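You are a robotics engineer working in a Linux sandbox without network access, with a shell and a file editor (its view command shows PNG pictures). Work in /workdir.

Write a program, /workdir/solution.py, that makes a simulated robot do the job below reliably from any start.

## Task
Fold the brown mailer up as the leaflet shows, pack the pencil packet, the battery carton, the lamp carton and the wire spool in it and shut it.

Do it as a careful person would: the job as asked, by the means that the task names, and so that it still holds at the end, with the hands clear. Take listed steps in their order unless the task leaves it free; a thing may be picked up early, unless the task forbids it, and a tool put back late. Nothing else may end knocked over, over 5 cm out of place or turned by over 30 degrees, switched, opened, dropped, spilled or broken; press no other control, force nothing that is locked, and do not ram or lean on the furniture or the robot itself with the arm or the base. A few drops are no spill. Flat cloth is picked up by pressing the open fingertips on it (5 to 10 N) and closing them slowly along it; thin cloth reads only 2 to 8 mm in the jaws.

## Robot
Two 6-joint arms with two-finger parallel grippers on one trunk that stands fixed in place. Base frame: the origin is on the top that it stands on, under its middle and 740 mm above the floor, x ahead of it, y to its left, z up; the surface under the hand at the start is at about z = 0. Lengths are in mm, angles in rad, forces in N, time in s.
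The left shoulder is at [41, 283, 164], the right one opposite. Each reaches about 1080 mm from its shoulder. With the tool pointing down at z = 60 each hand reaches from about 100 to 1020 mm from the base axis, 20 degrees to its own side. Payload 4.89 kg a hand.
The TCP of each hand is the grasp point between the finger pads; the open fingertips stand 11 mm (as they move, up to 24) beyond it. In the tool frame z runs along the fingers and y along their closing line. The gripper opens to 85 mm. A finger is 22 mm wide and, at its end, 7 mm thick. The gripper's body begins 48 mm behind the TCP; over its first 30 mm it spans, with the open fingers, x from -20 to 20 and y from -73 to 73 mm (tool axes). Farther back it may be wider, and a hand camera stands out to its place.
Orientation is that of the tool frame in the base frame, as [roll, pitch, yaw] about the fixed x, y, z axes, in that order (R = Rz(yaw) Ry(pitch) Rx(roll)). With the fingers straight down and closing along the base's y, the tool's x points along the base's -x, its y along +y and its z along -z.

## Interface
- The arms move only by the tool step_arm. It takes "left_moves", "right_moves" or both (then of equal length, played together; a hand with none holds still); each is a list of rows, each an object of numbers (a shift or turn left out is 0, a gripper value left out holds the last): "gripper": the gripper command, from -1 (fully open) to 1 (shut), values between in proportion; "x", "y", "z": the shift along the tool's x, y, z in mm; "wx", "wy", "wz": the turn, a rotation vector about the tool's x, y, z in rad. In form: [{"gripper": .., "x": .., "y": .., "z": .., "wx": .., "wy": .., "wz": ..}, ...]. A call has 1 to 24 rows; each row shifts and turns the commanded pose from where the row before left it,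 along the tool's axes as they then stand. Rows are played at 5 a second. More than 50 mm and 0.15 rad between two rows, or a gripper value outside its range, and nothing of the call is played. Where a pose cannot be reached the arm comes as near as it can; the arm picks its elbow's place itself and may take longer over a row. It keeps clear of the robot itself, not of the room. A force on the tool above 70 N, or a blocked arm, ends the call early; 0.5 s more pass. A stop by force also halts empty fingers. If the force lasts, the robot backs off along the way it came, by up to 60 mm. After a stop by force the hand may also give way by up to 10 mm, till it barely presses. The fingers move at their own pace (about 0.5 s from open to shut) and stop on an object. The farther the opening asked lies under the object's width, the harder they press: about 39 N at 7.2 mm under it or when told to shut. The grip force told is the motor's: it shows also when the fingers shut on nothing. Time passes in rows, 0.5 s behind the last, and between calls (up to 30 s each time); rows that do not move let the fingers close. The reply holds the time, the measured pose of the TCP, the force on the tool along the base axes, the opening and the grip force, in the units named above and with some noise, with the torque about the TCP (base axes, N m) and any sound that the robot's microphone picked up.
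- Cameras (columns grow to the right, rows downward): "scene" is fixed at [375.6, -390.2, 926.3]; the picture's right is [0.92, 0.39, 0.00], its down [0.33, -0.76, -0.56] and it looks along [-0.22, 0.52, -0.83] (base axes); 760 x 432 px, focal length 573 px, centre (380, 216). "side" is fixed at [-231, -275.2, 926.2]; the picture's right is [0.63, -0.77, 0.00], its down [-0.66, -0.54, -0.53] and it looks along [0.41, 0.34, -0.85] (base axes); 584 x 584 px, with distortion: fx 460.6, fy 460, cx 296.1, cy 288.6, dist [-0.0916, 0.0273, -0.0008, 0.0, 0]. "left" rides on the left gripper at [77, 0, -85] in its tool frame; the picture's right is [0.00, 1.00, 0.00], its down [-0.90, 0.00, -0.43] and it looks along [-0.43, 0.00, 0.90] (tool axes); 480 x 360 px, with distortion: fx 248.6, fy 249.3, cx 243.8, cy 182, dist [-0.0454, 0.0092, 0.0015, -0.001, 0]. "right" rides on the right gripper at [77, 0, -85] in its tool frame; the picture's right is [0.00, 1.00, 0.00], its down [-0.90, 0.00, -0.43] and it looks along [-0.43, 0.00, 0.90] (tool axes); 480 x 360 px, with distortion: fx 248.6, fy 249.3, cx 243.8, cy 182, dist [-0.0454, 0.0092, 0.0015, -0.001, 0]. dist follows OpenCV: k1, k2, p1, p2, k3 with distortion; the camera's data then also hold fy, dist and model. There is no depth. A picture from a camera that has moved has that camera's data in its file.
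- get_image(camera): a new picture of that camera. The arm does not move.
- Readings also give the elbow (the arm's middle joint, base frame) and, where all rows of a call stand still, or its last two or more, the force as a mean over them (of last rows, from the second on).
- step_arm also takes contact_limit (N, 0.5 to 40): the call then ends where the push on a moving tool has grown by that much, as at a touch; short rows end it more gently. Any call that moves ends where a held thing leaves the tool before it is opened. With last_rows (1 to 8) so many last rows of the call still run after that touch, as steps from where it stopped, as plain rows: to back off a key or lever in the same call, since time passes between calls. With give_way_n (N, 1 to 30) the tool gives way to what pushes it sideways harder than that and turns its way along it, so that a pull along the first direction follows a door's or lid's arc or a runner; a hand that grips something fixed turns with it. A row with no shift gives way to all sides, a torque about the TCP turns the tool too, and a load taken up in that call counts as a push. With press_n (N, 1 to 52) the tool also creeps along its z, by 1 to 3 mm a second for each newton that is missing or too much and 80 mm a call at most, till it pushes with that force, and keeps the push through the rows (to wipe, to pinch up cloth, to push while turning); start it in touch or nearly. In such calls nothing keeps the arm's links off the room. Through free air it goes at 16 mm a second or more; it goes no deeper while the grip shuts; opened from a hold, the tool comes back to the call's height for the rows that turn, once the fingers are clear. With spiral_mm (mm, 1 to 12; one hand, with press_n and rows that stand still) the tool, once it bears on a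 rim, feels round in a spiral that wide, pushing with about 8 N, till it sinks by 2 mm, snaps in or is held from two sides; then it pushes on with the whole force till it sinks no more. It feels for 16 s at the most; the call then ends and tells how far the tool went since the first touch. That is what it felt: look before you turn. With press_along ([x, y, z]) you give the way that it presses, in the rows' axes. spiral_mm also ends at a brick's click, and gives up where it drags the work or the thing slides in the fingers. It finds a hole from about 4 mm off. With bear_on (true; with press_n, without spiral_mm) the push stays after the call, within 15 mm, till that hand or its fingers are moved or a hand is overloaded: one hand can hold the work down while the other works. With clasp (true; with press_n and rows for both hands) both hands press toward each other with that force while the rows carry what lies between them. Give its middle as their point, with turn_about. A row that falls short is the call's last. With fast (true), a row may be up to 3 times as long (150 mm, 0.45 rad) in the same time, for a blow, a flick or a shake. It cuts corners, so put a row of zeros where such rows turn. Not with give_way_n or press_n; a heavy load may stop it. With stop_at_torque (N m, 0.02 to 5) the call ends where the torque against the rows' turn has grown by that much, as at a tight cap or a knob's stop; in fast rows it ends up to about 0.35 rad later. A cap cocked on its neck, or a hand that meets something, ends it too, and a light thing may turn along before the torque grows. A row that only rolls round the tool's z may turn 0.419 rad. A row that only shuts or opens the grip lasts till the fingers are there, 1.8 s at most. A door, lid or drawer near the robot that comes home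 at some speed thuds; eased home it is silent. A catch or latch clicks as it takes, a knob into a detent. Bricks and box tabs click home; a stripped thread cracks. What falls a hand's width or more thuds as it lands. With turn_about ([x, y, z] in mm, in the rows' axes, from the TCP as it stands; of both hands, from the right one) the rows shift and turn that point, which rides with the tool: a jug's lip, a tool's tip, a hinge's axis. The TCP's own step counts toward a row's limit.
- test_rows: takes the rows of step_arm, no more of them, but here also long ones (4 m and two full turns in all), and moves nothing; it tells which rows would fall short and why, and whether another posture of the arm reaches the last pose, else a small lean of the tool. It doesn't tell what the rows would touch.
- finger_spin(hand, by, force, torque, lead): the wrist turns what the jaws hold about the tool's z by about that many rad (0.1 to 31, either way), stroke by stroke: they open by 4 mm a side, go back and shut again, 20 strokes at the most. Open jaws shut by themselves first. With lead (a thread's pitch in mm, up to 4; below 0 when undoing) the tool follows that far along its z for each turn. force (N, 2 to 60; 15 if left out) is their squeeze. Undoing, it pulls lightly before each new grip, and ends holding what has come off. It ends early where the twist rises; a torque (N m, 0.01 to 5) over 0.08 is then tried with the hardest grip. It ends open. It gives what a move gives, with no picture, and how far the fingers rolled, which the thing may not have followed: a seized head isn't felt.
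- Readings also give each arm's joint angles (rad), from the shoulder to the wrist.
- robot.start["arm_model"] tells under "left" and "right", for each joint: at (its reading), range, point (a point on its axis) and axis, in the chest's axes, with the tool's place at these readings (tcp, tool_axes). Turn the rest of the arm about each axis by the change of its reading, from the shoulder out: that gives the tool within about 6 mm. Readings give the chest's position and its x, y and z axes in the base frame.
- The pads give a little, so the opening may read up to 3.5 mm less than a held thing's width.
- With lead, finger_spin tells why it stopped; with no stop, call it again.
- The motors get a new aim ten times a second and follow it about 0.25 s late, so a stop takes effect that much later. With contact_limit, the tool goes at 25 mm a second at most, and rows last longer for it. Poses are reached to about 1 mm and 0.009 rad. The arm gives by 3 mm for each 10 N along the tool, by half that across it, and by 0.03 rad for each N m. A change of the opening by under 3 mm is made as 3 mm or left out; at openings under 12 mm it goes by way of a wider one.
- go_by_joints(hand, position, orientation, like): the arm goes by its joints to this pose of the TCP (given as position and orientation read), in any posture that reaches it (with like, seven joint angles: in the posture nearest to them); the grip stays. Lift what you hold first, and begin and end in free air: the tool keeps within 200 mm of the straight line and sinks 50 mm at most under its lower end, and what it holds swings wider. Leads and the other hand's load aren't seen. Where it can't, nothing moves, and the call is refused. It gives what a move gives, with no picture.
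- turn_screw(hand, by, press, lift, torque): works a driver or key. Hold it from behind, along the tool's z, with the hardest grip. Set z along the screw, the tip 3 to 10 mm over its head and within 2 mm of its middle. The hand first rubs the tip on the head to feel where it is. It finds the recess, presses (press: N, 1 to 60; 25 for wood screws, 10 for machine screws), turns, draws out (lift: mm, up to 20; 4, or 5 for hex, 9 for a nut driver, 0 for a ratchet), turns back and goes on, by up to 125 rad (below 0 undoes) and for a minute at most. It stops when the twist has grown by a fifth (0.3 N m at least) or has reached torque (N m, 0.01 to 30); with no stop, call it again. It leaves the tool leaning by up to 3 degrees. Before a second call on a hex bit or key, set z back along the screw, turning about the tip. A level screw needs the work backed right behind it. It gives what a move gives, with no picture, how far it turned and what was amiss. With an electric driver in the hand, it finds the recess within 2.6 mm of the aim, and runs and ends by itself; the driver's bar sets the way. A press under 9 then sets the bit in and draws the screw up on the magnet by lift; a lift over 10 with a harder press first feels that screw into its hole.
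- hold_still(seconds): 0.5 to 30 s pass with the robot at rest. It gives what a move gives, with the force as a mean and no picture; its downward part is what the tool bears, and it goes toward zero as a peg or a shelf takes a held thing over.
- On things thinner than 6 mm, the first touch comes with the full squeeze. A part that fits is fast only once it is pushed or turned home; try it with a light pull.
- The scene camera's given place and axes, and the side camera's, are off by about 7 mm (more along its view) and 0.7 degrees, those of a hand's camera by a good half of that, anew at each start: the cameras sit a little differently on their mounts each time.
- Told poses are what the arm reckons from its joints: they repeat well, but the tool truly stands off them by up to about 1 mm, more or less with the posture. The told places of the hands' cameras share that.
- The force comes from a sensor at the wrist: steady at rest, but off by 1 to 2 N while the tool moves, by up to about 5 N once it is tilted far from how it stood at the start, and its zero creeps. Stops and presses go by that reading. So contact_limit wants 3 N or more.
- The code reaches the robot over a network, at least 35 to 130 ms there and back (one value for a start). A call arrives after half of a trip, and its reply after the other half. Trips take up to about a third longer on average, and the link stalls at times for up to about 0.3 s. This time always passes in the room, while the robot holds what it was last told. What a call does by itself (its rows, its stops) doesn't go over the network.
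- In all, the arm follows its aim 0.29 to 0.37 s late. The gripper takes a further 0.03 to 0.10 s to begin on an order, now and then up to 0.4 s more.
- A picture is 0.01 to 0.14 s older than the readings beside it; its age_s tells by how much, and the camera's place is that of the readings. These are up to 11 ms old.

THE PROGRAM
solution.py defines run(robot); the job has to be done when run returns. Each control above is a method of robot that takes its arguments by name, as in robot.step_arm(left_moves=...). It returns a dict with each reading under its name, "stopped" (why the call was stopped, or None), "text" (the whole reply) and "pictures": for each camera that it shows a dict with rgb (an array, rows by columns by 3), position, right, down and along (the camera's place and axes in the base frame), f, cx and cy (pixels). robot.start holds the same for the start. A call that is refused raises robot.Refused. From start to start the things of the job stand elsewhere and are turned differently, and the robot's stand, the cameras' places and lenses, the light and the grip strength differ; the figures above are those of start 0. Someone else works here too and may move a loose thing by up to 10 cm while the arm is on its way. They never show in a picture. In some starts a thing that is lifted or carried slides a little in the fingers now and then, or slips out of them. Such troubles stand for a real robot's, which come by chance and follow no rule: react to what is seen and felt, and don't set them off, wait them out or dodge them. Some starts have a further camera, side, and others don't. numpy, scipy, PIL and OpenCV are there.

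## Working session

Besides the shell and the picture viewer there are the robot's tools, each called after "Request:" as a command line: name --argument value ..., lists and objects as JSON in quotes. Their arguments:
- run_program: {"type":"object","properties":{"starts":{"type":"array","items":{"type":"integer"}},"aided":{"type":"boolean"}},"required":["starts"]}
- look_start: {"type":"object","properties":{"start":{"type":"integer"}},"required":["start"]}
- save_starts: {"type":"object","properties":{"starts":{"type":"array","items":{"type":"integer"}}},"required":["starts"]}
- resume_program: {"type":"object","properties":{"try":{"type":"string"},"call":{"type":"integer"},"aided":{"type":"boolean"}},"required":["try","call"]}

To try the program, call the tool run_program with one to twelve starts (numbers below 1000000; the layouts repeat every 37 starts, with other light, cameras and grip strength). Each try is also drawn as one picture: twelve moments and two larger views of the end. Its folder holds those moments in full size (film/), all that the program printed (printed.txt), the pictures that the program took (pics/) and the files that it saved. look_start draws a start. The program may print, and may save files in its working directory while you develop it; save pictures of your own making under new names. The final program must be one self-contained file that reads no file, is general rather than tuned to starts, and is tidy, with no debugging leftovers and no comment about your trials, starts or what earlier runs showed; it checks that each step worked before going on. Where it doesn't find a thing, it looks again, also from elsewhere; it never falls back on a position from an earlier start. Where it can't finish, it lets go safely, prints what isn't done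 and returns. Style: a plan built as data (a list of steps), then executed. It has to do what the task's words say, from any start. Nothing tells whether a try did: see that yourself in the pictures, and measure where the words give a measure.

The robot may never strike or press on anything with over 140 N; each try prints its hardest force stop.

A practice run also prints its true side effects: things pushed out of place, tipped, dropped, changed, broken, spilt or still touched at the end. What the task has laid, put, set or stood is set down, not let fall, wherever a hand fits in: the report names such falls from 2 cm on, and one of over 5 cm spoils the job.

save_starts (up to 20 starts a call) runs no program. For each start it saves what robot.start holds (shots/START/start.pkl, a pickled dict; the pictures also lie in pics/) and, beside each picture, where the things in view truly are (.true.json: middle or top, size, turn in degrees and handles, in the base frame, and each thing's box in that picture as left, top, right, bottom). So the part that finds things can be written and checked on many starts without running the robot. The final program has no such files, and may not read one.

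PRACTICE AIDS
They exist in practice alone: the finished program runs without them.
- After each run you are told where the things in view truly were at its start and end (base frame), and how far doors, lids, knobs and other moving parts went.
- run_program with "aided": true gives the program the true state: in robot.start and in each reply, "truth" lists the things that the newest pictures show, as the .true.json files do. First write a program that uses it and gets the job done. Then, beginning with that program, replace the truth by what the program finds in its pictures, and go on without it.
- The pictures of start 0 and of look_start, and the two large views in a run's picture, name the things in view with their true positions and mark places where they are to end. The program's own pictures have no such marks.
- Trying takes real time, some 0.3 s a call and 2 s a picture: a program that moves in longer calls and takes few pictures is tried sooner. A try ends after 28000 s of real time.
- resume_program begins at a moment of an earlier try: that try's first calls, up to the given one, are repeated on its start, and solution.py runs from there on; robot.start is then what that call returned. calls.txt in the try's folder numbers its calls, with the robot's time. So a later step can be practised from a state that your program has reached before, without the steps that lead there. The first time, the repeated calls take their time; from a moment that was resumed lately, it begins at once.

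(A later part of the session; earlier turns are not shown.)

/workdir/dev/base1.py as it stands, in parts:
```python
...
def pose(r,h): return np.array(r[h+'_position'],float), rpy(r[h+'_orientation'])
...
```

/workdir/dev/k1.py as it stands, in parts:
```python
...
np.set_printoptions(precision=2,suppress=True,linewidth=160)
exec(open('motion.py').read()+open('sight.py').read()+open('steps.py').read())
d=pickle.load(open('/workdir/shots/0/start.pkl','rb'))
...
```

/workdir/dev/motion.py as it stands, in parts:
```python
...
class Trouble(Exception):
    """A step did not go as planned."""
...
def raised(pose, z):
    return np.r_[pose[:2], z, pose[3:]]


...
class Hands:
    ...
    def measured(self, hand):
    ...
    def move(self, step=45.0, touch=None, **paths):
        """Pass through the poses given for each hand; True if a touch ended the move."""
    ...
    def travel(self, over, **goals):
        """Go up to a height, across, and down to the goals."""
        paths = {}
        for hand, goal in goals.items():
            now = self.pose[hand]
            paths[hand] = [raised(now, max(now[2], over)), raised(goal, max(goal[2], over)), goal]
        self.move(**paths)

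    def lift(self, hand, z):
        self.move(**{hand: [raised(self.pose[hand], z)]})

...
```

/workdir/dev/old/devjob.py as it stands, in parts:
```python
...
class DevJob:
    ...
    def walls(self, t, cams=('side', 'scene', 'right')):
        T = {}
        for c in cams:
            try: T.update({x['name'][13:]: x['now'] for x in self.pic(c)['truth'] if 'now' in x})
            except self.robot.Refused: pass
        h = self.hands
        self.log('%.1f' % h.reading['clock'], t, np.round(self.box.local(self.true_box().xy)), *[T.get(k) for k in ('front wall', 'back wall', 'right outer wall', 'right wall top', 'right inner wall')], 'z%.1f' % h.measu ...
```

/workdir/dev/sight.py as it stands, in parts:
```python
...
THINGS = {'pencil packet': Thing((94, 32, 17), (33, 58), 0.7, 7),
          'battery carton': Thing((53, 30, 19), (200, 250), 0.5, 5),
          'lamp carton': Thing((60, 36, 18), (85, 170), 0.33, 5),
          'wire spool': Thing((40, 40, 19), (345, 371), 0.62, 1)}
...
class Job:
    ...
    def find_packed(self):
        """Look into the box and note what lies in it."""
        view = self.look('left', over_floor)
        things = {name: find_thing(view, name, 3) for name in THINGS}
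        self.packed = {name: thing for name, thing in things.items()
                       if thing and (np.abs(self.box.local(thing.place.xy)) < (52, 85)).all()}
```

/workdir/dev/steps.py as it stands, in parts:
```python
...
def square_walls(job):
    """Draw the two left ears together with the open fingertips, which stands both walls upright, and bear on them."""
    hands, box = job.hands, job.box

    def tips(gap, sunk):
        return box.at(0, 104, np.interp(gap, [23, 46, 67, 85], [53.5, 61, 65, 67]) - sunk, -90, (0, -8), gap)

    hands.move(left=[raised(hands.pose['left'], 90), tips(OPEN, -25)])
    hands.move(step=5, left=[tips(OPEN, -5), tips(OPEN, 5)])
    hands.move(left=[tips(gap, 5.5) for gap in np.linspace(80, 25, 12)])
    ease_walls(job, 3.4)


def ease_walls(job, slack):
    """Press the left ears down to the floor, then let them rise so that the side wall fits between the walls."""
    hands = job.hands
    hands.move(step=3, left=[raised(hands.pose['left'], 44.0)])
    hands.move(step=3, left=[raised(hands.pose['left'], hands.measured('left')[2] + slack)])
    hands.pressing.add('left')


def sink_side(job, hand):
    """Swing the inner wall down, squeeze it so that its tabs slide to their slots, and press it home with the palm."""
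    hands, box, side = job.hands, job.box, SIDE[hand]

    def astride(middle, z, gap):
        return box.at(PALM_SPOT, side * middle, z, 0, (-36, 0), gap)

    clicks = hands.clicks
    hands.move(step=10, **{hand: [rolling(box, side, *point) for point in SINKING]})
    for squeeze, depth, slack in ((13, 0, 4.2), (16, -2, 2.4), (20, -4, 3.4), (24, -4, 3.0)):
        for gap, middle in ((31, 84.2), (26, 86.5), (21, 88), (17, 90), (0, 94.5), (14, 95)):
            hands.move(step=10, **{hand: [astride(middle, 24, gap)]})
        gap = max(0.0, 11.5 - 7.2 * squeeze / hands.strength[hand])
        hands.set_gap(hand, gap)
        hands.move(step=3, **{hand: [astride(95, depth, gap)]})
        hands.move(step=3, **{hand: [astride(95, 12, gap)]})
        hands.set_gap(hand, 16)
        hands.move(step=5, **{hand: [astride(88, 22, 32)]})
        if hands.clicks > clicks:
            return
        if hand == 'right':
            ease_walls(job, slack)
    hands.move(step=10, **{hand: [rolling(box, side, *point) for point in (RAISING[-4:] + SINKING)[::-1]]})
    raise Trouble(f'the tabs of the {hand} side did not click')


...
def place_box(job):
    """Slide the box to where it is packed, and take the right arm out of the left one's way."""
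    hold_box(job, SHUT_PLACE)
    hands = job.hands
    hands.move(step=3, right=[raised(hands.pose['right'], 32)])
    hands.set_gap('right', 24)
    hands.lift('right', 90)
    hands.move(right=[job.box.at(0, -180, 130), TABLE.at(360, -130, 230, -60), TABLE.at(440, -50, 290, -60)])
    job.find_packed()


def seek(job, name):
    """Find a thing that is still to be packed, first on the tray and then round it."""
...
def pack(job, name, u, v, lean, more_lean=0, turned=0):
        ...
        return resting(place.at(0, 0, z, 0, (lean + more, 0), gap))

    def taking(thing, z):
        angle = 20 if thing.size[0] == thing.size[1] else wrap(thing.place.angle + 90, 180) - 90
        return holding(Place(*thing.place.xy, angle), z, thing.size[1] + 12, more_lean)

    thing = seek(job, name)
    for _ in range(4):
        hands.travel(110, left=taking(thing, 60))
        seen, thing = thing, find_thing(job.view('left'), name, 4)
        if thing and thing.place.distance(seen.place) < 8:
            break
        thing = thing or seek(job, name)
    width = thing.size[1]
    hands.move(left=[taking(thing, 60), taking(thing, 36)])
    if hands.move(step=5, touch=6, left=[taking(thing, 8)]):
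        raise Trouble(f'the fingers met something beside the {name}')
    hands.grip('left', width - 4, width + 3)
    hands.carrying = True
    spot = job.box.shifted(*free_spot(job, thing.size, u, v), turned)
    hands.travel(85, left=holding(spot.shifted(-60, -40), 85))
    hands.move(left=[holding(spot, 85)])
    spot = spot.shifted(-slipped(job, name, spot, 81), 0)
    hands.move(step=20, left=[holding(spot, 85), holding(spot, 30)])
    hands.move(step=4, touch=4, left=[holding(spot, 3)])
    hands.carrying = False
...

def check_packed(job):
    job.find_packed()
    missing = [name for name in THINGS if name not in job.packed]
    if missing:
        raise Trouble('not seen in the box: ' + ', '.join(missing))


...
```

```bash
cd /workdir/dev; python3 - <<'E'
s=open('steps.py').read()
a=s.index("    ease_walls(job, 3.4)"); b=s.index("def sink_side")
s=s[:a]+'''    bear_on_ears(hands)
    ease_walls(hands)


def bear_on_ears(hands):
    """Press the left ears down to the floor, which stands the walls a little more than square."""
    hands.move(step=1.5, left=[raised(hands.pose['left'], 44.0)])


def ease_walls(hands):
    """Let the left ears rise so far that the side wall fits between the walls."""
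    hands.move(step=3, left=[raised(hands.pose['left'], hands.measured('left')[2] + 3.2)])
    hands.pressing.add('left')


'''+s[b:]
s=s.replace("for squeeze, depth, slack in ((13, 0, 4.2), (16, -2, 2.4), (20, -4, 3.4), (24, -4, 3.0)):","for squeeze, depth in ((13, 0), (16, -2), (20, -4), (24, -4)):")
s=s.replace('''        hands.move(step=3, **{hand: [astride(95, depth, gap)]})
''','''        hands.move(step=3, **{hand: [astride(95, depth, gap)]})
        if hand == 'right':
            hands.pressing.add(hand)
            bear_on_ears(hands)
''').replace("            ease_walls(job, slack)\n","            ease_walls(hands)\n")
s=s.replace('''        hands.travel(110, left=taking(thing, 60))
''','''        hands.travel(110, left=taking(thing, 75))
''').replace('''    hands.move(left=[taking(thing, 60), taking(thing, 36)])
    if hands.move(step=5, touch=6, left=[taking(thing, 8)]):
        raise Trouble(f'the fingers met something beside the {name}')
''','''    hands.move(left=[taking(thing, 75)])
    if hands.move(step=5, touch=6, left=[taking(thing, 8)]):
        hands.lift('left', 90)
        return check_packed(job, [name])
''').replace('''    job.find_packed()
    if name not in job.packed:
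        raise Trouble(f'the {name} is not in the box')
''','''    return check_packed(job, [name])
''').replace('''def check_packed(job):
    job.find_packed()
    missing = [name for name in THINGS if name not in job.packed]
    if missing:
        raise Trouble('not seen in the box: ' + ', '.join(missing))
''','''def check_packed(job, names=THINGS):
    job.find_packed()
    return [f'the {name} is not in the box' for name in names if name not in job.packed]
''')
open('steps.py','w').write(s)
E
./mk dev
```

```text
(no output)
```

Request:
run_program --starts '[45,46,48,49,50,51,53,54]' --aided true

```text
start 45: the program ran to its end; ended at 861 s after 533 calls; force stops 0; side effects: none; picture: runs/104_start45/film.png
truly, at the start (base frame, mm): brown mailer middle [142.0, 238.0, 2.0], turned -119.0 degrees; pencil packet middle [210.0, -182.0, 13.0], turned -87.0 degrees; brown mailer inside top [146.0, 236.0, 3.0], turned -119.0 degrees; battery carton middle [148.0, -170.0, 14.0], turned -95.0 degrees; lamp carton middle [85.0, -191.0, 13.0], turned -84.0 degrees; wire spool middle [20.0, -173.0, 14.0], turned -90.0 degrees; mailer leaflet middle [589.0, 145.0, 133.0], turned -88.0 degrees; grey work board middle [555.0, 155.0, 700.0], turned -90.0 degrees; orange t-shirt middle [359.0, -441.0, 39.0], its own corners (two of the hem, then the upper outer ends) [[419.0, -417.0, 5.0], [368.0, -464.0, 5.0], [251.0, -431.0, 5.0], [334.0, -402.0, 5.0]], the middle of its top edge [343.0, -419.0, 80.0], 17% lying open; brown mailer tuck flap middle [374.0, 109.0, 2.0], turned to -0.0 degrees (shut 90.0, open 0.0); brown mailer left lid wing middle [353.0, 247.0, 2.0], turned to 0.0 degrees (shut 90.0, open 0.0); calculator middle [620.0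, -475.0, 10.0], turned -102.0 degrees; small generator middle [475.0, 43.0, 723.0], turned 90.0 degrees; shirt tub middle [340.0, -455.0, 35.0], turned 0.0 degrees; brown mailer lid middle [299.0, 151.0, 2.0], turned to -0.0 degrees (shut 90.0, open 0.0); rotor hub middle [475.0, -15.0, 701.0], turned -90.0 degrees
truly, at the end (base frame, mm): brown mailer middle [276.0, 104.0, 2.0], turned -97.0 degrees; pencil packet middle [286.0, 159.0, 12.0], turned -6.0 degrees; brown mailer inside top [280.0, 103.0, 3.0], turned -97.0 degrees; battery carton middle [293.0, 44.0, 13.0], turned 2.0 degrees; lamp carton middle [301.0, 106.0, 12.0], turned -7.0 degrees; wire spool middle [248.0, 79.0, 13.0], turned -109.0 degrees; brown mailer right wall top middle [265.0, 9.0, 65.0], turned to 82.9 degrees (shut 90.0, open 0.0); brown mailer left wall top middle [287.0, 198.0, 64.0], turned to 93.4 degrees (shut 90.0, open 0.0); brown mailer right back ear middle [297.0, 5.0, 31.0], turned to 89.5 degrees (shut 90.0, open 0.0); brown mailer right lid wing middle [266.0, 17.0, 39.0], turned to 89.2 degrees (shut 90.0, open 0.0); brown mailer right outer wall middle [264.0, 6.0, 33.0], turned to 89.6 degrees (shut 90.0, open 0.0); brown mailer right inner wall middle [265.0, 13.0, 34.0], turned to 96.4 degrees (shut 90.0, open 0.0); brown mailer left back ear middle [319.0, 194.0, 31.0], turned to 89.5 degrees (shut 90.0, open 0.0); brown mailer left outer wall middle [287.0, 201.0, 33.0], turned to 89.6 degrees (shut 90.0, open 0.0); brown mailer left lid wing middle [287.0, 190.0, 39.0], turned to 89.0 degrees (shut 90.0, open 0.0); brown mailer left inner wall middle [286.0, 194.0, 33.0], turned to 86.0 degrees (shut 90.0, open 0.0)
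truly, parts that move: brown mailer tuck flap turns from 90 (shut) to 0 (open) degrees: -0 at the start, -41.9 to 117.1 on the way, 88.4 at the end; brown mailer left lid wing turns from 90 (shut) to 0 (open) degrees: 0 at the start, -0.8 to 172 on the way, 89 at the end; brown mailer lid turns from 90 (shut) to 0 (open) degrees: -0 at the start, -59.3 to 91.2 on the way, 91.2 at the end; brown mailer left back ear turns from 90 (shut) to 0 (open) degrees: 0 at the start, -26 to 172 on the way, 89.5 at the end; brown mailer back wall turns from 90 (shut) to 0 (open) degrees: -0 at the start, -0 to 147.1 on the way, 91.1 at the end; brown mailer left outer wall turns from 90 (shut) to 0 (open) degrees: -0 at the start, -0 to 90.4 on the way, 89.6 at the end; brown mailer left wall top turns from 90 (shut) to 0 (open) degrees: 0 at the start, 0 to 99.2 on the way, 93.4 at the end; brown mailer left inner wall turns from 90 (shut) to 0 (open) degrees: 0 at the start, 0 to 109.2 on the way, 86 at the end
solution.py:1458: RuntimeWarning: invalid value encountered in arccos
  up = np.array(t['axis']) * np.sign(t['axis'][2]); F[n.split()[-2] + ' wall'] = np.degrees(np.arccos(up[:2] @ b.axes[:, 0] * (1 if 'back' in n else -1)))

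start 46: the program ran to its end; ended at 861 s after 541 calls; force stops 0; side effects: none; picture: runs/104_start46/film.png
truly, at the start (base frame, mm): brown mailer middle [110.0, 180.0, 2.0], turned -78.0 degrees; pencil packet middle [215.0, -165.0, 13.0], turned -87.0 degrees; brown mailer inside top [113.0, 181.0, 3.0], turned -78.0 degrees; battery carton middle [153.0, -153.0, 14.0], turned -95.0 degrees; lamp carton middle [90.0, -175.0, 13.0], turned -84.0 degrees; wire spool middle [25.0, -157.0, 14.0], turned -90.0 degrees; mailer leaflet middle [554.0, 84.0, 133.0], turned -107.0 degrees; calculator middle [620.0, -475.0, 10.0], turned -102.0 degrees; orange t-shirt middle [359.0, -441.0, 39.0], its own corners (two of the hem, then the upper outer ends) [[419.0, -417.0, 5.0], [368.0, -464.0, 5.0], [251.0, -430.0, 5.0], [334.0, -402.0, 5.0]], the middle of its top edge [343.0, -419.0, 80.0], 17% lying open; shirt tub middle [340.0, -455.0, 35.0], turned 0.0 degrees; brown mailer tuck flap middle [369.0, 233.0, 2.0], turned to -0.0 degrees (shut 90.0, open 0.0); brown mailer right lid wing middle [308.0, 108.0, 2.0], turned to 0.0 degrees (shut 90.0, open 0.0); brown mailer lid middle [285.0, 216.0, 2.0], turned to -0.0 degrees (shut 90.0, open 0.0)
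truly, at the end (base frame, mm): brown mailer middle [278.0, 102.0, 2.0], turned -97.0 degrees; pencil packet middle [288.0, 163.0, 12.0], turned -5.0 degrees; brown mailer inside top [281.0, 102.0, 3.0], turned -97.0 degrees; battery carton middle [299.0, 47.0, 13.0], turned 5.0 degrees; lamp carton middle [301.0, 109.0, 12.0], turned -7.0 degrees; wire spool middle [250.0, 80.0, 13.0], turned -109.0 degrees; brown mailer right wall top middle [265.0, 8.0, 65.0], turned to 83.4 degrees (shut 90.0, open 0.0); brown mailer left wall top middle [290.0, 197.0, 65.0], turned to 85.3 degrees (shut 90.0, open 0.0); brown mailer right back ear middle [297.0, 4.0, 31.0], turned to 89.5 degrees (shut 90.0, open 0.0); brown mailer right lid wing middle [267.0, 15.0, 39.0], turned to 89.1 degrees (shut 90.0, open 0.0); brown mailer right outer wall middle [265.0, 4.0, 33.0], turned to 89.6 degrees (shut 90.0, open 0.0); brown mailer right inner wall middle [266.0, 11.0, 34.0], turned to 95.9 degrees (shut 90.0, open 0.0); brown mailer left back ear middle [321.0, 192.0, 31.0], turned to 89.5 degrees (shut 90.0, open 0.0); brown mailer left outer wall middle [290.0, 200.0, 33.0], turned to 89.6 degrees (shut 90.0, open 0.0); brown mailer left lid wing middle [289.0, 189.0, 39.0], turned to 89.1 degrees (shut 90.0, open 0.0); brown mailer left inner wall middle [289.0, 193.0, 34.0], turned to 94.0 degrees (shut 90.0, open 0.0)
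truly, parts that move: brown mailer tuck flap turns from 90 (shut) to 0 (open) degrees: -0 at the start, -42 to 116.7 on the way, 88.4 at the end; brown mailer right lid wing turns from 90 (shut) to 0 (open) degrees: 0 at the start, -0.1 to 172 on the way, 89.1 at the end; brown mailer lid turns from 90 (shut) to 0 (open) degrees: -0 at the start, -58.2 to 91.2 on the way, 91.2 at the end; brown mailer right back ear turns from 90 (shut) to 0 (open) degrees: 0 at the start, -27.1 to 160.4 on the way, 89.5 at the end; brown mailer left lid wing turns from 90 (shut) to 0 (open) degrees: 0 at the start, -1 to 172 on the way, 89.1 at the end; brown mailer back wall turns from 90 (shut) to 0 (open) degrees: -0 at the start, -0.1 to 147.4 on the way, 91.1 at the end; brown mailer left back ear turns from 90 (shut) to 0 (open) degrees: 0 at the start, -27.1 to 172 on the way, 89.5 at the end; brown mailer right inner wall turns from 90 (shut) to 0 (open) degrees: 0 at the start, 0 to 138.5 on the way, 95.9 at the end
While trying to pack the battery carton: the left fingers shut to 0 mm.

start 48: the program ran to its end; ended at 883 s after 542 calls; force stops 0; side effects: none; picture: runs/104_start48/film.png
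truly, at the start (base frame, mm): brown mailer middle [124.0, 176.0, 2.0], turned -77.0 degrees; pencil packet middle [217.0, -166.0, 13.0], turned -87.0 degrees; brown mailer inside top [128.0, 177.0, 3.0], turned -77.0 degrees; battery carton middle [155.0, -154.0, 14.0], turned -95.0 degrees; lamp carton middle [92.0, -176.0, 13.0], turned -84.0 degrees; wire spool middle [27.0, -158.0, 14.0], turned -90.0 degrees; mailer leaflet middle [562.0, 111.0, 133.0], turned -105.0 degrees; brown mailer tuck flap middle [382.0, 235.0, 2.0], turned to -0.0 degrees (shut 90.0, open 0.0); calculator middle [620.0, -475.0, 10.0], turned -102.0 degrees; brown mailer right lid wing middle [325.0, 109.0, 2.0], turned to 0.0 degrees (shut 90.0, open 0.0); brown mailer lid middle [299.0, 216.0, 2.0], turned to -0.0 degrees (shut 90.0, open 0.0); orange t-shirt middle [359.0, -441.0, 39.0], its own corners (two of the hem, then the upper outer ends) [[419.0, -417.0, 5.0], [368.0, -464.0, 5.0], [251.0, -430.0, 5.0], [334.0, -402.0, 5.0]], the middle of its top edge [343.0, -419.0, 80.0], 17% lying open; shirt tub middle [340.0, -455.0, 35.0], turned 0.0 degrees; brown mailer left lid wing middle [275.0, 324.0, 2.0], turned to 0.0 degrees (shut 90.0, open 0.0); brown mailer right back ear middle [239.0, 78.0, 2.0], turned to 0.0 degrees (shut 90.0, open 0.0); brown mailer back wall middle [213.0, 196.0, 2.0], turned to -0.0 degrees (shut 90.0, open 0.0)
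truly, at the end (base frame, mm): brown mailer middle [272.0, 104.0, 2.0], turned -97.0 degrees; pencil packet middle [284.0, 160.0, 12.0], turned -7.0 degrees; brown mailer inside top [276.0, 103.0, 3.0], turned -97.0 degrees; battery carton middle [291.0, 46.0, 13.0], turned 2.0 degrees; lamp carton middle [291.0, 107.0, 12.0], turned -8.0 degrees; wire spool middle [241.0, 80.0, 13.0], turned -110.0 degrees; brown mailer right wall top middle [260.0, 9.0, 65.0], turned to 76.6 degrees (shut 90.0, open 0.0); brown mailer left wall top middle [284.0, 198.0, 65.0], turned to 89.4 degrees (shut 90.0, open 0.0); brown mailer right back ear middle [292.0, 5.0, 31.0], turned to 89.5 degrees (shut 90.0, open 0.0); brown mailer right lid wing middle [261.0, 17.0, 39.0], turned to 89.1 degrees (shut 90.0, open 0.0); brown mailer right outer wall middle [259.0, 6.0, 33.0], turned to 89.7 degrees (shut 90.0, open 0.0); brown mailer right inner wall middle [260.0, 13.0, 35.0], turned to 102.6 degrees (shut 90.0, open 0.0); brown mailer left back ear middle [316.0, 194.0, 31.0], turned to 89.5 degrees (shut 90.0, open 0.0); brown mailer left outer wall middle [285.0, 201.0, 33.0], turned to 89.6 degrees (shut 90.0, open 0.0); brown mailer left lid wing middle [284.0, 190.0, 39.0], turned to 89.1 degrees (shut 90.0, open 0.0); brown mailer left inner wall middle [284.0, 194.0, 34.0], turned to 90.0 degrees (shut 90.0, open 0.0)
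truly, parts that move: brown mailer tuck flap turns from 90 (shut) to 0 (open) degrees: -0 at the start, -42.5 to 117.6 on the way, 88.4 at the end; brown mailer right lid wing turns from 90 (shut) to 0 (open) degrees: 0 at the start, -1.5 to 172 on the way, 89.1 at the end; brown mailer lid turns from 90 (shut) to 0 (open) degrees: -0 at the start, -59.8 to 91.2 on the way, 91.2 at the end; brown mailer left lid wing turns from 90 (shut) to 0 (open) degrees: 0 at the start, -0.9 to 172 on the way, 89.1 at the end; brown mailer right back ear turns from 90 (shut) to 0 (open) degrees: 0 at the start, -26.9 to 160.3 on the way, 89.5 at the end; brown mailer back wall turns from 90 (shut) to 0 (open) degrees: -0 at the start, -0.1 to 147.4 on the way, 91.1 at the end; brown mailer left back ear turns from 90 (shut) to 0 (open) degrees: 0 at the start, -26.9 to 172 on the way, 89.5 at the end; brown mailer right inner wall turns from 90 (shut) to 0 (open) degrees: 0 at the start, 0 to 139.2 on the way, 102.6 at the end
While trying to pack the lamp carton: the left fingers shut to 0 mm.

start 49: the program ran to its end; ended at 929 s after 558 calls; force stops 0; side effects: none; picture: runs/104_start49/film.png
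truly, at the start (base frame, mm): brown mailer middle [83.0, 228.0, 2.0], turned -81.0 degrees; pencil packet middle [224.0, -159.0, 13.0], turned -86.0 degrees; brown mailer inside top [87.0, 229.0, 3.0], turned -81.0 degrees; battery carton middle [162.0, -148.0, 14.0], turned -94.0 degrees; lamp carton middle [99.0, -171.0, 13.0], turned -83.0 degrees; wire spool middle [34.0, -153.0, 14.0], turned -89.0 degrees; mailer leaflet middle [588.0, 203.0, 133.0], turned -82.0 degrees; brown mailer tuck flap middle [344.0, 271.0, 2.0], turned to -0.0 degrees (shut 90.0, open 0.0); brown mailer lid middle [260.0, 257.0, 2.0], turned to -0.0 degrees (shut 90.0, open 0.0); brown mailer right lid wing middle [279.0, 149.0, 2.0], turned to 0.0 degrees (shut 90.0, open 0.0); orange t-shirt middle [359.0, -441.0, 39.0], its own corners (two of the hem, then the upper outer ends) [[419.0, -417.0, 5.0], [368.0, -464.0, 5.0], [251.0, -431.0, 5.0], [334.0, -402.0, 5.0]], the middle of its top edge [343.0, -419.0, 80.0], 17% lying open; brown mailer left lid wing middle [243.0, 366.0, 2.0], turned to 0.0 degrees (shut 90.0, open 0.0); calculator middle [620.0, -475.0, 10.0], turned -102.0 degrees; shirt tub middle [340.0, -455.0, 35.0], turned 0.0 degrees
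truly, at the end (base frame, mm): brown mailer right wall top middle [260.0, 9.0, 65.0], turned to 83.9 degrees (shut 90.0, open 0.0); brown mailer left wall top middle [283.0, 198.0, 64.0], turned to 93.3 degrees (shut 90.0, open 0.0); brown mailer right lid wing middle [261.0, 17.0, 39.0], turned to 89.2 degrees (shut 90.0, open 0.0); brown mailer right outer wall middle [259.0, 6.0, 33.0], turned to 89.6 degrees (shut 90.0, open 0.0); brown mailer right inner wall middle [260.0, 13.0, 34.0], turned to 95.4 degrees (shut 90.0, open 0.0); brown mailer left outer wall middle [283.0, 202.0, 33.0], turned to 89.6 degrees (shut 90.0, open 0.0); brown mailer left lid wing middle [282.0, 191.0, 39.0], turned to 89.0 degrees (shut 90.0, open 0.0); brown mailer left inner wall middle [282.0, 195.0, 33.0], turned to 86.0 degrees (shut 90.0, open 0.0); brown mailer right front ear middle [227.0, 13.0, 32.0], turned to 89.5 degrees (shut 90.0, open 0.0); brown mailer left front ear middle [250.0, 202.0, 32.0], turned to 89.5 degrees (shut 90.0, open 0.0); brown mailer lid middle [272.0, 104.0, 62.0], turned to 91.1 degrees (shut 90.0, open 0.0); brown mailer back wall middle [329.0, 97.0, 33.0], turned to 91.2 degrees (shut 90.0, open 0.0); brown mailer tuck flap middle [215.0, 111.0, 32.0], turned to 88.5 degrees (shut 90.0, open 0.0); brown mailer front wall middle [212.0, 111.0, 33.0], turned to 89.2 degrees (shut 90.0, open 0.0); goods tray middle [129.0, -160.0, 6.0], turned -89.0 degrees; mailer leaflet middle [588.0, 203.0, 133.0], turned -82.0 degrees
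truly, parts that move: brown mailer tuck flap turns from 90 (shut) to 0 (open) degrees: -0 at the start, -42 to 117.5 on the way, 88.5 at the end; brown mailer lid turns from 90 (shut) to 0 (open) degrees: -0 at the start, -59.2 to 91.1 on the way, 91.1 at the end; brown mailer right lid wing turns from 90 (shut) to 0 (open) degrees: 0 at the start, -0.1 to 172 on the way, 89.2 at the end; brown mailer left lid wing turns from 90 (shut) to 0 (open) degrees: 0 at the start, -0.9 to 172 on the way, 89 at the end; brown mailer back wall turns from 90 (shut) to 0 (open) degrees: -0 at the start, -0.1 to 147.2 on the way, 91.2 at the end; brown mailer right back ear turns from 90 (shut) to 0 (open) degrees: 0 at the start, -26.5 to 159.1 on the way, 89.5 at the end; brown mailer left back ear turns from 90 (shut) to 0 (open) degrees: 0 at the start, -26.5 to 172 on the way, 89.5 at the end; brown mailer right outer wall turns from 90 (shut) to 0 (open) degrees: -0 at the start, -0.1 to 97.8 on the way, 89.6 at the end

start 50: the program ran to its end; ended at 889 s after 542 calls; force stops 0; side effects: none; picture: runs/104_start50/film.png
truly, at the start (base frame, mm): brown mailer middle [145.0, 161.0, 2.0], turned -119.0 degrees; pencil packet middle [207.0, -150.0, 13.0], turned -88.0 degrees; brown mailer inside top [149.0, 159.0, 3.0], turned -119.0 degrees; battery carton middle [145.0, -136.0, 14.0], turned -96.0 degrees; lamp carton middle [82.0, -157.0, 13.0], turned -85.0 degrees; wire spool middle [17.0, -138.0, 14.0], turned -91.0 degrees; mailer leaflet middle [622.0, 78.0, 133.0], turned -91.0 degrees; brown mailer left lid wing middle [356.0, 171.0, 2.0], turned to 0.0 degrees (shut 90.0, open 0.0); orange t-shirt middle [359.0, -441.0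, 39.0], its own corners (two of the hem, then the upper outer ends) [[419.0, -417.0, 5.0], [368.0, -464.0, 5.0], [251.0, -431.0, 5.0], [334.0, -402.0, 5.0]], the middle of its top edge [343.0, -419.0, 80.0], 17% lying open; brown mailer tuck flap middle [377.0, 33.0, 2.0], turned to -0.0 degrees (shut 90.0, open 0.0); calculator middle [620.0, -475.0, 10.0], turned -102.0 degrees; shirt tub middle [340.0, -455.0, 35.0], turned 0.0 degrees; brown mailer lid middle [302.0, 75.0, 2.0], turned to -0.0 degrees (shut 90.0, open 0.0); brown mailer left back ear middle [282.0, 224.0, 2.0], turned to 0.0 degrees (shut 90.0, open 0.0); brown mailer right lid wing middle [250.0, -22.0, 2.0], turned to 0.0 degrees (shut 90.0, open 0.0); brown mailer back wall middle [225.0, 118.0, 2.0], turned to -0.0 degrees (shut 90.0, open 0.0)
truly, at the end (base frame, mm): brown mailer middle [272.0, 104.0, 2.0], turned -96.0 degrees; pencil packet middle [284.0, 160.0, 12.0], turned -6.0 degrees; brown mailer inside top [276.0, 104.0, 3.0], turned -96.0 degrees; battery carton middle [289.0, 47.0, 13.0], turned -1.0 degrees; lamp carton middle [293.0, 106.0, 12.0], turned -7.0 degrees; wire spool middle [242.0, 80.0, 13.0], turned -110.0 degrees; brown mailer right wall top middle [261.0, 10.0, 65.0], turned to 84.2 degrees (shut 90.0, open 0.0); brown mailer left wall top middle [283.0, 199.0, 64.0], turned to 93.4 degrees (shut 90.0, open 0.0); brown mailer right back ear middle [293.0, 6.0, 31.0], turned to 89.5 degrees (shut 90.0, open 0.0); brown mailer right lid wing middle [263.0, 17.0, 39.0], turned to 89.1 degrees (shut 90.0, open 0.0); brown mailer right outer wall middle [261.0, 6.0, 33.0], turned to 89.6 degrees (shut 90.0, open 0.0); brown mailer right inner wall middle [262.0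, 13.0, 34.0], turned to 95.1 degrees (shut 90.0, open 0.0); brown mailer left back ear middle [314.0, 195.0, 31.0], turned to 89.5 degrees (shut 90.0, open 0.0); brown mailer left outer wall middle [283.0, 202.0, 33.0], turned to 89.6 degrees (shut 90.0, open 0.0); brown mailer left lid wing middle [282.0, 191.0, 39.0], turned to 89.0 degrees (shut 90.0, open 0.0); brown mailer left inner wall middle [282.0, 195.0, 33.0], turned to 86.0 degrees (shut 90.0, open 0.0)
truly, parts that move: brown mailer left lid wing turns from 90 (shut) to 0 (open) degrees: 0 at the start, -0.7 to 172 on the way, 89 at the end; brown mailer tuck flap turns from 90 (shut) to 0 (open) degrees: -0 at the start, -41.8 to 117.1 on the way, 88.6 at the end; brown mailer lid turns from 90 (shut) to 0 (open) degrees: -0 at the start, -59.8 to 91 on the way, 91 at the end; brown mailer left back ear turns from 90 (shut) to 0 (open) degrees: 0 at the start, -27.3 to 172 on the way, 89.5 at the end; brown mailer right lid wing turns from 90 (shut) to 0 (open) degrees: 0 at the start, -2.3 to 172 on the way, 89.1 at the end; brown mailer back wall turns from 90 (shut) to 0 (open) degrees: -0 at the start, -0 to 147.5 on the way, 91.1 at the end; brown mailer left inner wall turns from 90 (shut) to 0 (open) degrees: 0 at the start, 0 to 109 on the way, 86 at the end; brown mailer left wall top turns from 90 (shut) to 0 (open) degrees: 0 at the start, 0 to 99 on the way, 93.4 at the end

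start 51: the program ran to its end; ended at 936 s after 542 calls; force stops 0; side effects: none; picture: runs/104_start51/film.png
truly, at the start (base frame, mm): brown mailer middle [93.0, 203.0, 2.0], turned -107.0 degrees; pencil packet middle [211.0, -174.0, 13.0], turned -88.0 degrees; brown mailer inside top [97.0, 202.0, 3.0], turned -107.0 degrees; battery carton middle [150.0, -161.0, 14.0], turned -96.0 degrees; lamp carton middle [86.0, -182.0, 13.0], turned -85.0 degrees; wire spool middle [22.0, -164.0, 14.0], turned -91.0 degrees; mailer leaflet middle [535.0, 103.0, 133.0], turned -91.0 degrees; orange t-shirt middle [359.0, -441.0, 39.0], its own corners (two of the hem, then the upper outer ends) [[419.0, -417.0, 5.0], [368.0, -464.0, 5.0], [251.0, -431.0, 5.0], [334.0, -402.0, 5.0]], the middle of its top edge [343.0, -419.0, 80.0], 17% lying open; shirt tub middle [340.0, -455.0, 35.0], turned 0.0 degrees; calculator middle [620.0, -475.0, 10.0], turned -102.0 degrees; brown mailer tuck flap middle [346.0, 124.0, 2.0], turned to -0.0 degrees (shut 90.0, open 0.0); brown mailer left lid wing middle [298.0, 255.0, 2.0], turned to 0.0 degrees (shut 90.0, open 0.0); brown mailer lid middle [265.0, 150.0, 2.0], turned to -0.0 degrees (shut 90.0, open 0.0)
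truly, at the end (base frame, mm): brown mailer middle [275.0, 102.0, 2.0], turned -97.0 degrees; pencil packet middle [287.0, 160.0, 12.0], turned -6.0 degrees; brown mailer inside top [279.0, 101.0, 3.0], turned -97.0 degrees; battery carton middle [293.0, 44.0, 13.0], turned 0.0 degrees; lamp carton middle [296.0, 107.0, 12.0], turned -7.0 degrees; wire spool middle [248.0, 78.0, 13.0], turned -110.0 degrees; brown mailer right wall top middle [264.0, 7.0, 65.0], turned to 85.2 degrees (shut 90.0, open 0.0); brown mailer left wall top middle [286.0, 196.0, 65.0], turned to 88.9 degrees (shut 90.0, open 0.0); brown mailer right back ear middle [296.0, 4.0, 31.0], turned to 89.5 degrees (shut 90.0, open 0.0); brown mailer right lid wing middle [265.0, 15.0, 39.0], turned to 89.2 degrees (shut 90.0, open 0.0); brown mailer right outer wall middle [263.0, 4.0, 33.0], turned to 89.6 degrees (shut 90.0, open 0.0); brown mailer right inner wall middle [264.0, 11.0, 34.0], turned to 94.2 degrees (shut 90.0, open 0.0); brown mailer left back ear middle [318.0, 192.0, 31.0], turned to 89.5 degrees (shut 90.0, open 0.0); brown mailer left outer wall middle [287.0, 200.0, 33.0], turned to 89.6 degrees (shut 90.0, open 0.0); brown mailer left lid wing middle [286.0, 188.0, 39.0], turned to 89.3 degrees (shut 90.0, open 0.0); brown mailer left inner wall middle [286.0, 193.0, 34.0], turned to 90.4 degrees (shut 90.0, open 0.0)
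truly, parts that move: brown mailer tuck flap turns from 90 (shut) to 0 (open) degrees: -0 at the start, -42.1 to 116.8 on the way, 88.4 at the end; brown mailer left lid wing turns from 90 (shut) to 0 (open) degrees: 0 at the start, -0.8 to 172 on the way, 89.3 at the end; brown mailer lid turns from 90 (shut) to 0 (open) degrees: -0 at the start, -58.5 to 91.2 on the way, 91.2 at the end; brown mailer left back ear turns from 90 (shut) to 0 (open) degrees: 0 at the start, -27.3 to 172 on the way, 89.5 at the end; brown mailer right lid wing turns from 90 (shut) to 0 (open) degrees: 0 at the start, -0.3 to 172 on the way, 89.2 at the end; brown mailer back wall turns from 90 (shut) to 0 (open) degrees: -0 at the start, -0 to 147.4 on the way, 91.1 at the end; brown mailer left outer wall turns from 90 (shut) to 0 (open) degrees: -0 at the start, -0 to 90.5 on the way, 89.6 at the end; brown mailer left wall top turns from 90 (shut) to 0 (open) degrees: 0 at the start, 0 to 90.6 on the way, 88.9 at the end

start 53: the program ran to its end; ended at 840 s after 535 calls; force stops 1, the hardest at 70 N; side effects: none; picture: runs/104_start53/film.png
truly, at the start (base frame, mm): brown mailer middle [134.0, 161.0, 2.0], turned -113.0 degrees; pencil packet middle [215.0, -167.0, 13.0], turned -87.0 degrees; brown mailer inside top [137.0, 160.0, 3.0], turned -113.0 degrees; battery carton middle [153.0, -154.0, 14.0], turned -95.0 degrees; lamp carton middle [90.0, -176.0, 13.0], turned -84.0 degrees; wire spool middle [25.0, -157.0, 14.0], turned -90.0 degrees; mailer leaflet middle [593.0, 49.0, 133.0], turned -99.0 degrees; orange t-shirt middle [359.0, -441.0, 39.0], its own corners (two of the hem, then the upper outer ends) [[419.0, -417.0,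 5.0], [368.0, -464.0, 5.0], [251.0, -431.0, 5.0], [334.0, -402.0, 5.0]], the middle of its top edge [343.0, -419.0, 80.0], 17% lying open; shirt tub middle [340.0, -455.0, 35.0], turned 0.0 degrees; brown mailer tuck flap middle [378.0, 59.0, 2.0], turned to -0.0 degrees (shut 90.0, open 0.0); brown mailer left lid wing middle [343.0, 193.0, 2.0], turned to 0.0 degrees (shut 90.0, open 0.0); calculator middle [620.0, -475.0, 10.0], turned -102.0 degrees; brown mailer lid middle [299.0, 92.0, 2.0], turned to -0.0 degrees (shut 90.0, open 0.0); brown mailer left back ear middle [263.0, 238.0, 2.0], turned to 0.0 degrees (shut 90.0, open 0.0); brown mailer right lid wing middle [257.0, -10.0, 2.0], turned to 0.0 degrees (shut 90.0, open 0.0); brown mailer back wall middle [217.0, 126.0, 2.0], turned to -0.0 degrees (shut 90.0, open 0.0)
truly, at the end (base frame, mm): brown mailer middle [275.0, 105.0, 2.0], turned -97.0 degrees; pencil packet middle [285.0, 163.0, 12.0], turned -4.0 degrees; brown mailer inside top [279.0, 104.0, 3.0], turned -97.0 degrees; battery carton middle [295.0, 46.0, 13.0], turned 3.0 degrees; lamp carton middle [296.0, 109.0, 12.0], turned -8.0 degrees; brown mailer right wall top middle [264.0, 10.0, 65.0], turned to 86.5 degrees (shut 90.0, open 0.0); brown mailer left wall top middle [287.0, 199.0, 64.0], turned to 92.1 degrees (shut 90.0, open 0.0); brown mailer right back ear middle [296.0, 7.0, 31.0], turned to 89.5 degrees (shut 90.0, open 0.0); brown mailer right lid wing middle [265.0, 18.0, 39.0], turned to 89.1 degrees (shut 90.0, open 0.0); brown mailer right outer wall middle [263.0, 7.0, 33.0], turned to 89.6 degrees (shut 90.0, open 0.0); brown mailer right inner wall middle [264.0, 14.0, 34.0], turned to 92.8 degrees (shut 90.0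, open 0.0); brown mailer left back ear middle [319.0, 196.0, 31.0], turned to 89.5 degrees (shut 90.0, open 0.0); brown mailer left outer wall middle [287.0, 203.0, 33.0], turned to 89.6 degrees (shut 90.0, open 0.0); brown mailer left lid wing middle [287.0, 192.0, 39.0], turned to 89.0 degrees (shut 90.0, open 0.0); brown mailer left inner wall middle [286.0, 196.0, 33.0], turned to 87.2 degrees (shut 90.0, open 0.0); brown mailer right front ear middle [231.0, 15.0, 32.0], turned to 89.5 degrees (shut 90.0, open 0.0)
truly, parts that move: brown mailer tuck flap turns from 90 (shut) to 0 (open) degrees: -0 at the start, -42.4 to 117.3 on the way, 88.4 at the end; brown mailer left lid wing turns from 90 (shut) to 0 (open) degrees: 0 at the start, -0.9 to 172 on the way, 89 at the end; brown mailer lid turns from 90 (shut) to 0 (open) degrees: -0 at the start, -59.1 to 91.2 on the way, 91.2 at the end; brown mailer left back ear turns from 90 (shut) to 0 (open) degrees: 0 at the start, -27 to 172 on the way, 89.5 at the end; brown mailer right lid wing turns from 90 (shut) to 0 (open) degrees: 0 at the start, -0.3 to 172 on the way, 89.1 at the end; brown mailer back wall turns from 90 (shut) to 0 (open) degrees: -0 at the start, -0 to 147.4 on the way, 91.1 at the end; brown mailer left inner wall turns from 90 (shut) to 0 (open) degrees: 0 at the start, 0 to 109.2 on the way, 87.2 at the end; brown mailer left wall top turns from 90 (shut) to 0 (open) degrees: 0 at the start, 0 to 98.8 on the way, 92.1 at the end
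While trying to fold the right side: stopped in row 3 (left hand): the force on the tool passed its limit at 70 N (the readings are from after the stop); the commanded pose is now the measured one; the right outer wall stands at 1 degrees; the right wall top stands at 0 degrees; the right inner wall stands at 0 degrees.

start 54: the program ran to its end; ended at 888 s after 534 calls; force stops 0; side effects: none; picture: runs/104_start54/film.png
truly, at the start (base frame, mm): brown mailer middle [55.0, 222.0, 2.0], turned -103.0 degrees; pencil packet middle [208.0, -143.0, 13.0], turned -88.0 degrees; brown mailer inside top [59.0, 221.0, 3.0], turned -103.0 degrees; battery carton middle [146.0, -130.0, 14.0], turned -96.0 degrees; lamp carton middle [83.0, -151.0, 13.0], turned -85.0 degrees; wire spool middle [18.0, -132.0, 14.0], turned -91.0 degrees; mailer leaflet middle [529.0, 82.0, 133.0], turned -92.0 degrees; grey work board middle [555.0, 155.0, 700.0], turned -90.0 degrees; spacer sleeve middle [490.0, 325.0, 712.0], turned -90.0 degrees; tower base middle [555.0, 155.0, 708.0], turned -90.0 degrees; spacer sleeve middle [545.0, 325.0, 712.0], turned -90.0 degrees; brown mailer tuck flap middle [313.0, 163.0, 2.0], turned to -0.0 degrees (shut 90.0, open 0.0); tower deck middle [554.0, 413.0, 702.0], turned -90.0 degrees; half pencil middle [490.0, 270.0, 736.0], turned -90.0 degrees; spacer sleeve middle [600.0, 325.0, 712.0], turned -90.0 degrees; half pencil middle [545.0, 270.0, 736.0], turned -70.0 degrees
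truly, at the end (base frame, mm): brown mailer middle [275.0, 105.0, 2.0], turned -96.0 degrees; pencil packet middle [284.0, 163.0, 12.0], turned -3.0 degrees; brown mailer inside top [279.0, 105.0, 3.0], turned -96.0 degrees; battery carton middle [294.0, 48.0, 13.0], turned 3.0 degrees; lamp carton middle [296.0, 110.0, 12.0], turned -7.0 degrees; brown mailer right wall top middle [264.0, 11.0, 65.0], turned to 82.6 degrees (shut 90.0, open 0.0); brown mailer left wall top middle [286.0, 200.0, 65.0], turned to 86.5 degrees (shut 90.0, open 0.0); brown mailer right back ear middle [296.0, 7.0, 31.0], turned to 89.5 degrees (shut 90.0, open 0.0); brown mailer right lid wing middle [266.0, 18.0, 39.0], turned to 89.1 degrees (shut 90.0, open 0.0); brown mailer right outer wall middle [264.0, 7.0, 33.0], turned to 89.6 degrees (shut 90.0, open 0.0); brown mailer right inner wall middle [265.0, 15.0, 34.0], turned to 96.7 degrees (shut 90.0, open 0.0); brown mailer left back ear middle [318.0, 196.0, 31.0], turned to 89.5 degrees (shut 90.0, open 0.0); brown mailer left outer wall middle [286.0, 203.0, 33.0], turned to 89.6 degrees (shut 90.0, open 0.0); brown mailer left lid wing middle [285.0, 192.0, 39.0], turned to 89.1 degrees (shut 90.0, open 0.0); brown mailer left inner wall middle [285.0, 196.0, 34.0], turned to 92.8 degrees (shut 90.0, open 0.0); brown mailer right front ear middle [232.0, 15.0, 32.0], turned to 89.5 degrees (shut 90.0, open 0.0)
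truly, parts that move: brown mailer tuck flap turns from 90 (shut) to 0 (open) degrees: -0 at the start, -42 to 117.1 on the way, 88.4 at the end; brown mailer left lid wing turns from 90 (shut) to 0 (open) degrees: 0 at the start, -1 to 172 on the way, 89.1 at the end; brown mailer lid turns from 90 (shut) to 0 (open) degrees: -0 at the start, -59.1 to 91.2 on the way, 91.2 at the end; brown mailer left back ear turns from 90 (shut) to 0 (open) degrees: 0 at the start, -27.2 to 172 on the way, 89.5 at the end; brown mailer back wall turns from 90 (shut) to 0 (open) degrees: -0 at the start, -0 to 147.4 on the way, 91.1 at the end; brown mailer right lid wing turns from 90 (shut) to 0 (open) degrees: 0 at the start, -0.3 to 172 on the way, 89.1 at the end; brown mailer right back ear turns from 90 (shut) to 0 (open) degrees: 0 at the start, -27.2 to 158.6 on the way, 89.5 at the end; brown mailer left outer wall turns from 90 (shut) to 0 (open) degrees: -0 at the start, -0 to 90.5 on the way, 89.6 at the end
```

```bash
cd /workdir/dev; ./T 12 'TROUBLE|FAULT|FAILED|S27|S11' 200
```

```text
== 104_start45
S11 ok fold the right side call 265 t456 F37 q2.71 row=90/- rwt=90/85 riw=90/- click, click
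S27 ok take the hands away call 533 t860 F1 
== 104_start46
S11 ok fold the right side call 260 t446 F34 q2.71 row=90/- rwt=90/86 riw=90/- click, click
TROUBLE 378 the left fingers shut to 0 mm [('pack', 1173), ('grip', 252)] clock: 618.0
FAULT ['the left fingers shut to 0 mm']
S27 ok take the hands away call 541 t861 F2 
== 104_start48
S11 ok fold the right side call 258 t448 F42 q2.71 row=90/- rwt=90/79 riw=90/- click, click
TROUBLE 408 the left fingers shut to 0 mm [('pack', 1173), ('grip', 252)] clock: 671.0
FAULT ['the left fingers shut to 0 mm']
S27 ok take the hands away call 542 t883 F2 
== 104_start49
S11 ok fold the right side call 282 t495 F36 q2.71 row=90/- rwt=90/86 riw=90/- click, click
S27 ok take the hands away call 558 t929 F2 
== 104_start50
S11 ok fold the right side call 272 t475 F42 q2.71 row=90/- rwt=90/86 riw=90/- click, click
S27 ok take the hands away call 542 t889 F2 
== 104_start51
S11 ok fold the right side call 272 t498 F34 q2.71 row=90/- rwt=90/88 riw=90/- click, click
S27 ok take the hands away call 542 t936 F2 
== 104_start53
TROUBLE 196 stopped in row 3 (left hand): the force on the tool passed its limit at 70 N (the readings are from after the stop); the commanded pose is now the measured one [('fold_side', 1050), ('hold
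FAULT ['stopped in row 3 (left hand): the force on the tool passed its limit at 70 N (the readings are from after the stop); the commanded pose is now the measured one']
FAULT ['the right outer wall stands at 1 degrees', 'the right wall top stands at 0 degrees', 'the right inner wall stands at 0 degrees']
S11 ok fold the right side call 268 t445 F35 q2.71 row=90/- rwt=90/89 riw=90/- click, click
S27 ok take the hands away call 535 t840 F2 
== 104_start54
S11 ok fold the right side call 261 t463 F34 q2.72 row=90/- rwt=90/85 riw=90/- click, click
S27 ok take the hands away call 534 t888 F1 
```

```bash
cd /workdir/dev; sed -n '/^S10/,/^S11/p' ../runs/104_start53/log.txt | sed 's/  */ /g' | cut -c1-210; ./W 104_start53 's11 (hold|let|press|travel)' 'fw|bw|lfe|lbe' 6; for s in 46 48; do grep -B3 -A5 TROUBLE ../runs/104_start$s/log.txt | grep thing | sed 's/  */ /g'; done; for s in 48 49 50 51; do ./W 104_start$s 's11 (sink|ease|bear)' 'fw|bw|rwt|riw' 70 | grep -E '==|ease|bear|F\[[-0-9]+ [-0-9]+ [0-9]{2}\] w'; done
```

```text
S10 ok fold the left back ear call 191 t317 F30 lbe=79/81
 look 194 r beside (261 191|-13) moved [ 2.1 -1.4 -0.3] err [ 1.1 -0.2 0. ] n145/0.91 x2
 STOP 196 stopped in row 3 (left hand): the force on the tool passed i
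TROUBLE 196 stopped in row 3 (left hand): the force on the tool passed its limit at 70 N (the readings are from after the stop); the commanded pose is now the measured one [('fold_side', 1050), ('hold_floor', 9
 325 at trouble (260 190|-13) lbe=81 lfe=83 bw=64 fw=71 l=-7 L[-1 0 1] R[-1 0 0] w6/0
FAULT ['stopped in row 3 (left hand): the force on the tool passed its limit at 70 N (the readings are from after the stop); the commanded pose is now the measured one']
 look 201 r beside (261 191|-13) moved [-0.5 0.1 0.1] err [ 0.6 -0.1 0.1] n167/0.93 x6 row=1 rwt=0 riw=0
FAULT ['the right outer wall stands at 1 degrees', 'the right wall top stands at 0 degrees', 'the right inner wall stands at 0 degrees']
 look 204 r beside (261 191|-13) moved [ 0.2 -0.2 0. ] err [ 0.8 -0.3 0.1] n168/0.94 x2
 look 212 r beside (261 191|-13) moved [-0.1 0. 0.1] err [0.5 0.7 0.2] n163/0.94 x2
 STOP 250 stopped in row 1 (right hand): the held thing left the tool;
 STOP 257 stopped in row 8 (right hand): the held thing left the tool;
 look 268 r beside (263 190|-13) moved [2.4 0.5 0.1] err [ 2.8 0.4 -0.7] n117/0.91 x6 row=91 rwt=90 riw=90
S11 ok fold the right side call 268 t445 F35 q2.71 row=90/- rwt=90/89 riw=90/- click, click
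== 104_start53
195 hold_floo L[1 48 25] F[-1 1 1] F[-1 -1 0] w0/0 [-1 0 0] bw=63.9 fw=70.8 lbe=81 lfe=83
196 press L[1.8 47.8 3.2] F[-1 0 1] F[-1 0 0] w6/0 [-1 -1 0] bw=63.8 fw=70.8 lbe=81 lfe=83
197 let_go L[1.8 47.7 102.6] F[0 0 0] F[-1 0 0] w0/0 [-1 0 0] bw=63.8 fw=70.8 lbe=81 lfe=83
198 let_go R[11.4 -143.3 250.1] F[0 0 0] F[-1 0 0] w0/0 [-1 0 0] bw=63.8 fw=70.8 lbe=81 lfe=83
205 hold_floo L[1.2 48.6 25.3] F[-1 0 1] F[-1 0 0] w0/0 [-1 0 0] bw=63.8 fw=70.8 lbe=81 lfe=83
206 press L[1.8 48.4 3] F[-5 0 12] F[-1 0 0] w0/0 [-1 0 0] bw=63.8 fw=70.8 lbe=81 lfe=83
 thing 372 batt [ 151.7 -151.6 4.1 83. ] 0.83 30 err [-1.3 1.4 -0.4] off None
 thing 375 batt [ 151.6 -151.7 4.1 84.3] 0.89 30 err [-1.4 1.3 -0.4] off None
 thing 384 batt [ 190.4 -199.3 4.1 80.1] 0.71 30 err [-1.6 1.7 -0.4] off None
 thing 387 batt [ 191.1 -200.6 4.2 82.4] 1.00 30 err [-0.9 0.4 -0.3] off None
 thing 402 lamp [ 91.8 -173.9 4.1 97.9] 0.84 36 err [-0.2 2.1 0.1] off None
 thing 405 lamp [ 91.8 -175.1 4.2 96.3] 0.87 36 err [-0.2 0.9 0.2] off None
 thing 414 lamp [ 184.7 -168.9 4.1 97.3] 0.70 36 err [-1.3 1.1 0.1] off None
 thing 417 lamp [ 184.8 -169.4 4.2 98.8] 1.00 36 err [-1.2 0.6 0.2] off None
== 104_start48
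237 bear_on_e L[1.2 104.2 48.9] F[-1 1 17] F[0 0 3] w25/36 [-1 1 0] bw=91.8 fw=92.4 riw=84 rwt=14
238 ease_wall L[0.6 104.2 52.2] F[-2 0 3] F[0 0 3] w24/36 [-1 1 0] bw=88.9 fw=89.4 riw=84 rwt=14
249 sink_side R[21.9 -94.8 16] F[-1 0 3] F[2 -12 41] w24/10 [0 1 0] bw=89.4 fw=88.9 riw=109 rwt=71
250 bear_on_e L[1.4 104.1 50.6] F[-1 0 17] F[1 -11 38] w24/10 [0 1 0] bw=91.1 fw=91.1 riw=100 rwt=80
== 104_start49
259 bear_on_e L[1.4 103.4 49.7] F[-1 0 16] F[2 -1 2] w25/36 [0 1 0] bw=90.0 fw=92.4 riw=84 rwt=16
260 ease_wall L[0.2 103.3 53.3] F[0 1 3] F[2 -1 2] w23/36 [0 1 0] bw=86.5 fw=88.9 riw=85 rwt=16
273 sink_side R[22.3 -94.6 13.3] F[-1 1 2] F[4 -7 36] w23/10 [0 0 0] bw=87.1 fw=88.9 riw=94 rwt=86
274 bear_on_e L[1.4 104.9 49.3] F[0 2 15] F[3 -7 35] w25/10 [0 0 0] bw=91.1 fw=91.1 riw=93 rwt=87
== 104_start50
249 bear_on_e L[1.9 104.1 50] F[-1 1 19] F[0 0 2] w27/37 [0 1 0] bw=92.4 fw=92.4 riw=81 rwt=18
250 ease_wall L[0 103.6 53.9] F[0 0 3] F[0 0 2] w24/37 [0 1 0] bw=88.8 fw=88.2 riw=81 rwt=18
263 sink_side R[21.2 -93.9 12.4] F[-1 0 1] F[0 -4 33] w24/10 [0 1 0] bw=88.2 fw=87.6 riw=94 rwt=86
264 bear_on_e L[1.3 104.4 49.9] F[0 1 16] F[0 -3 33] w27/10 [0 1 0] bw=91.1 fw=91.1 riw=93 rwt=87
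== 104_start51
237 bear_on_e L[1.1 104.5 49.6] F[-1 0 18] F[0 0 1] w27/36 [0 1 -1] bw=91.3 fw=92.4 riw=86 rwt=14
238 ease_wall L[0.3 104.4 53.2] F[0 0 3] F[0 0 2] w25/36 [0 1 -1] bw=87.6 fw=88.2 riw=86 rwt=14
263 sink_side R[21 -93.6 12.4] F[0 0 2] F[-1 -5 34] w25/10 [0 1 0] bw=88.9 fw=88.9 riw=91 rwt=89
264 bear_on_e L[1.5 103.9 50.5] F[0 1 18] F[-1 -5 34] w26/10 [0 1 0] bw=91.1 fw=91.1 riw=91 rwt=89
```

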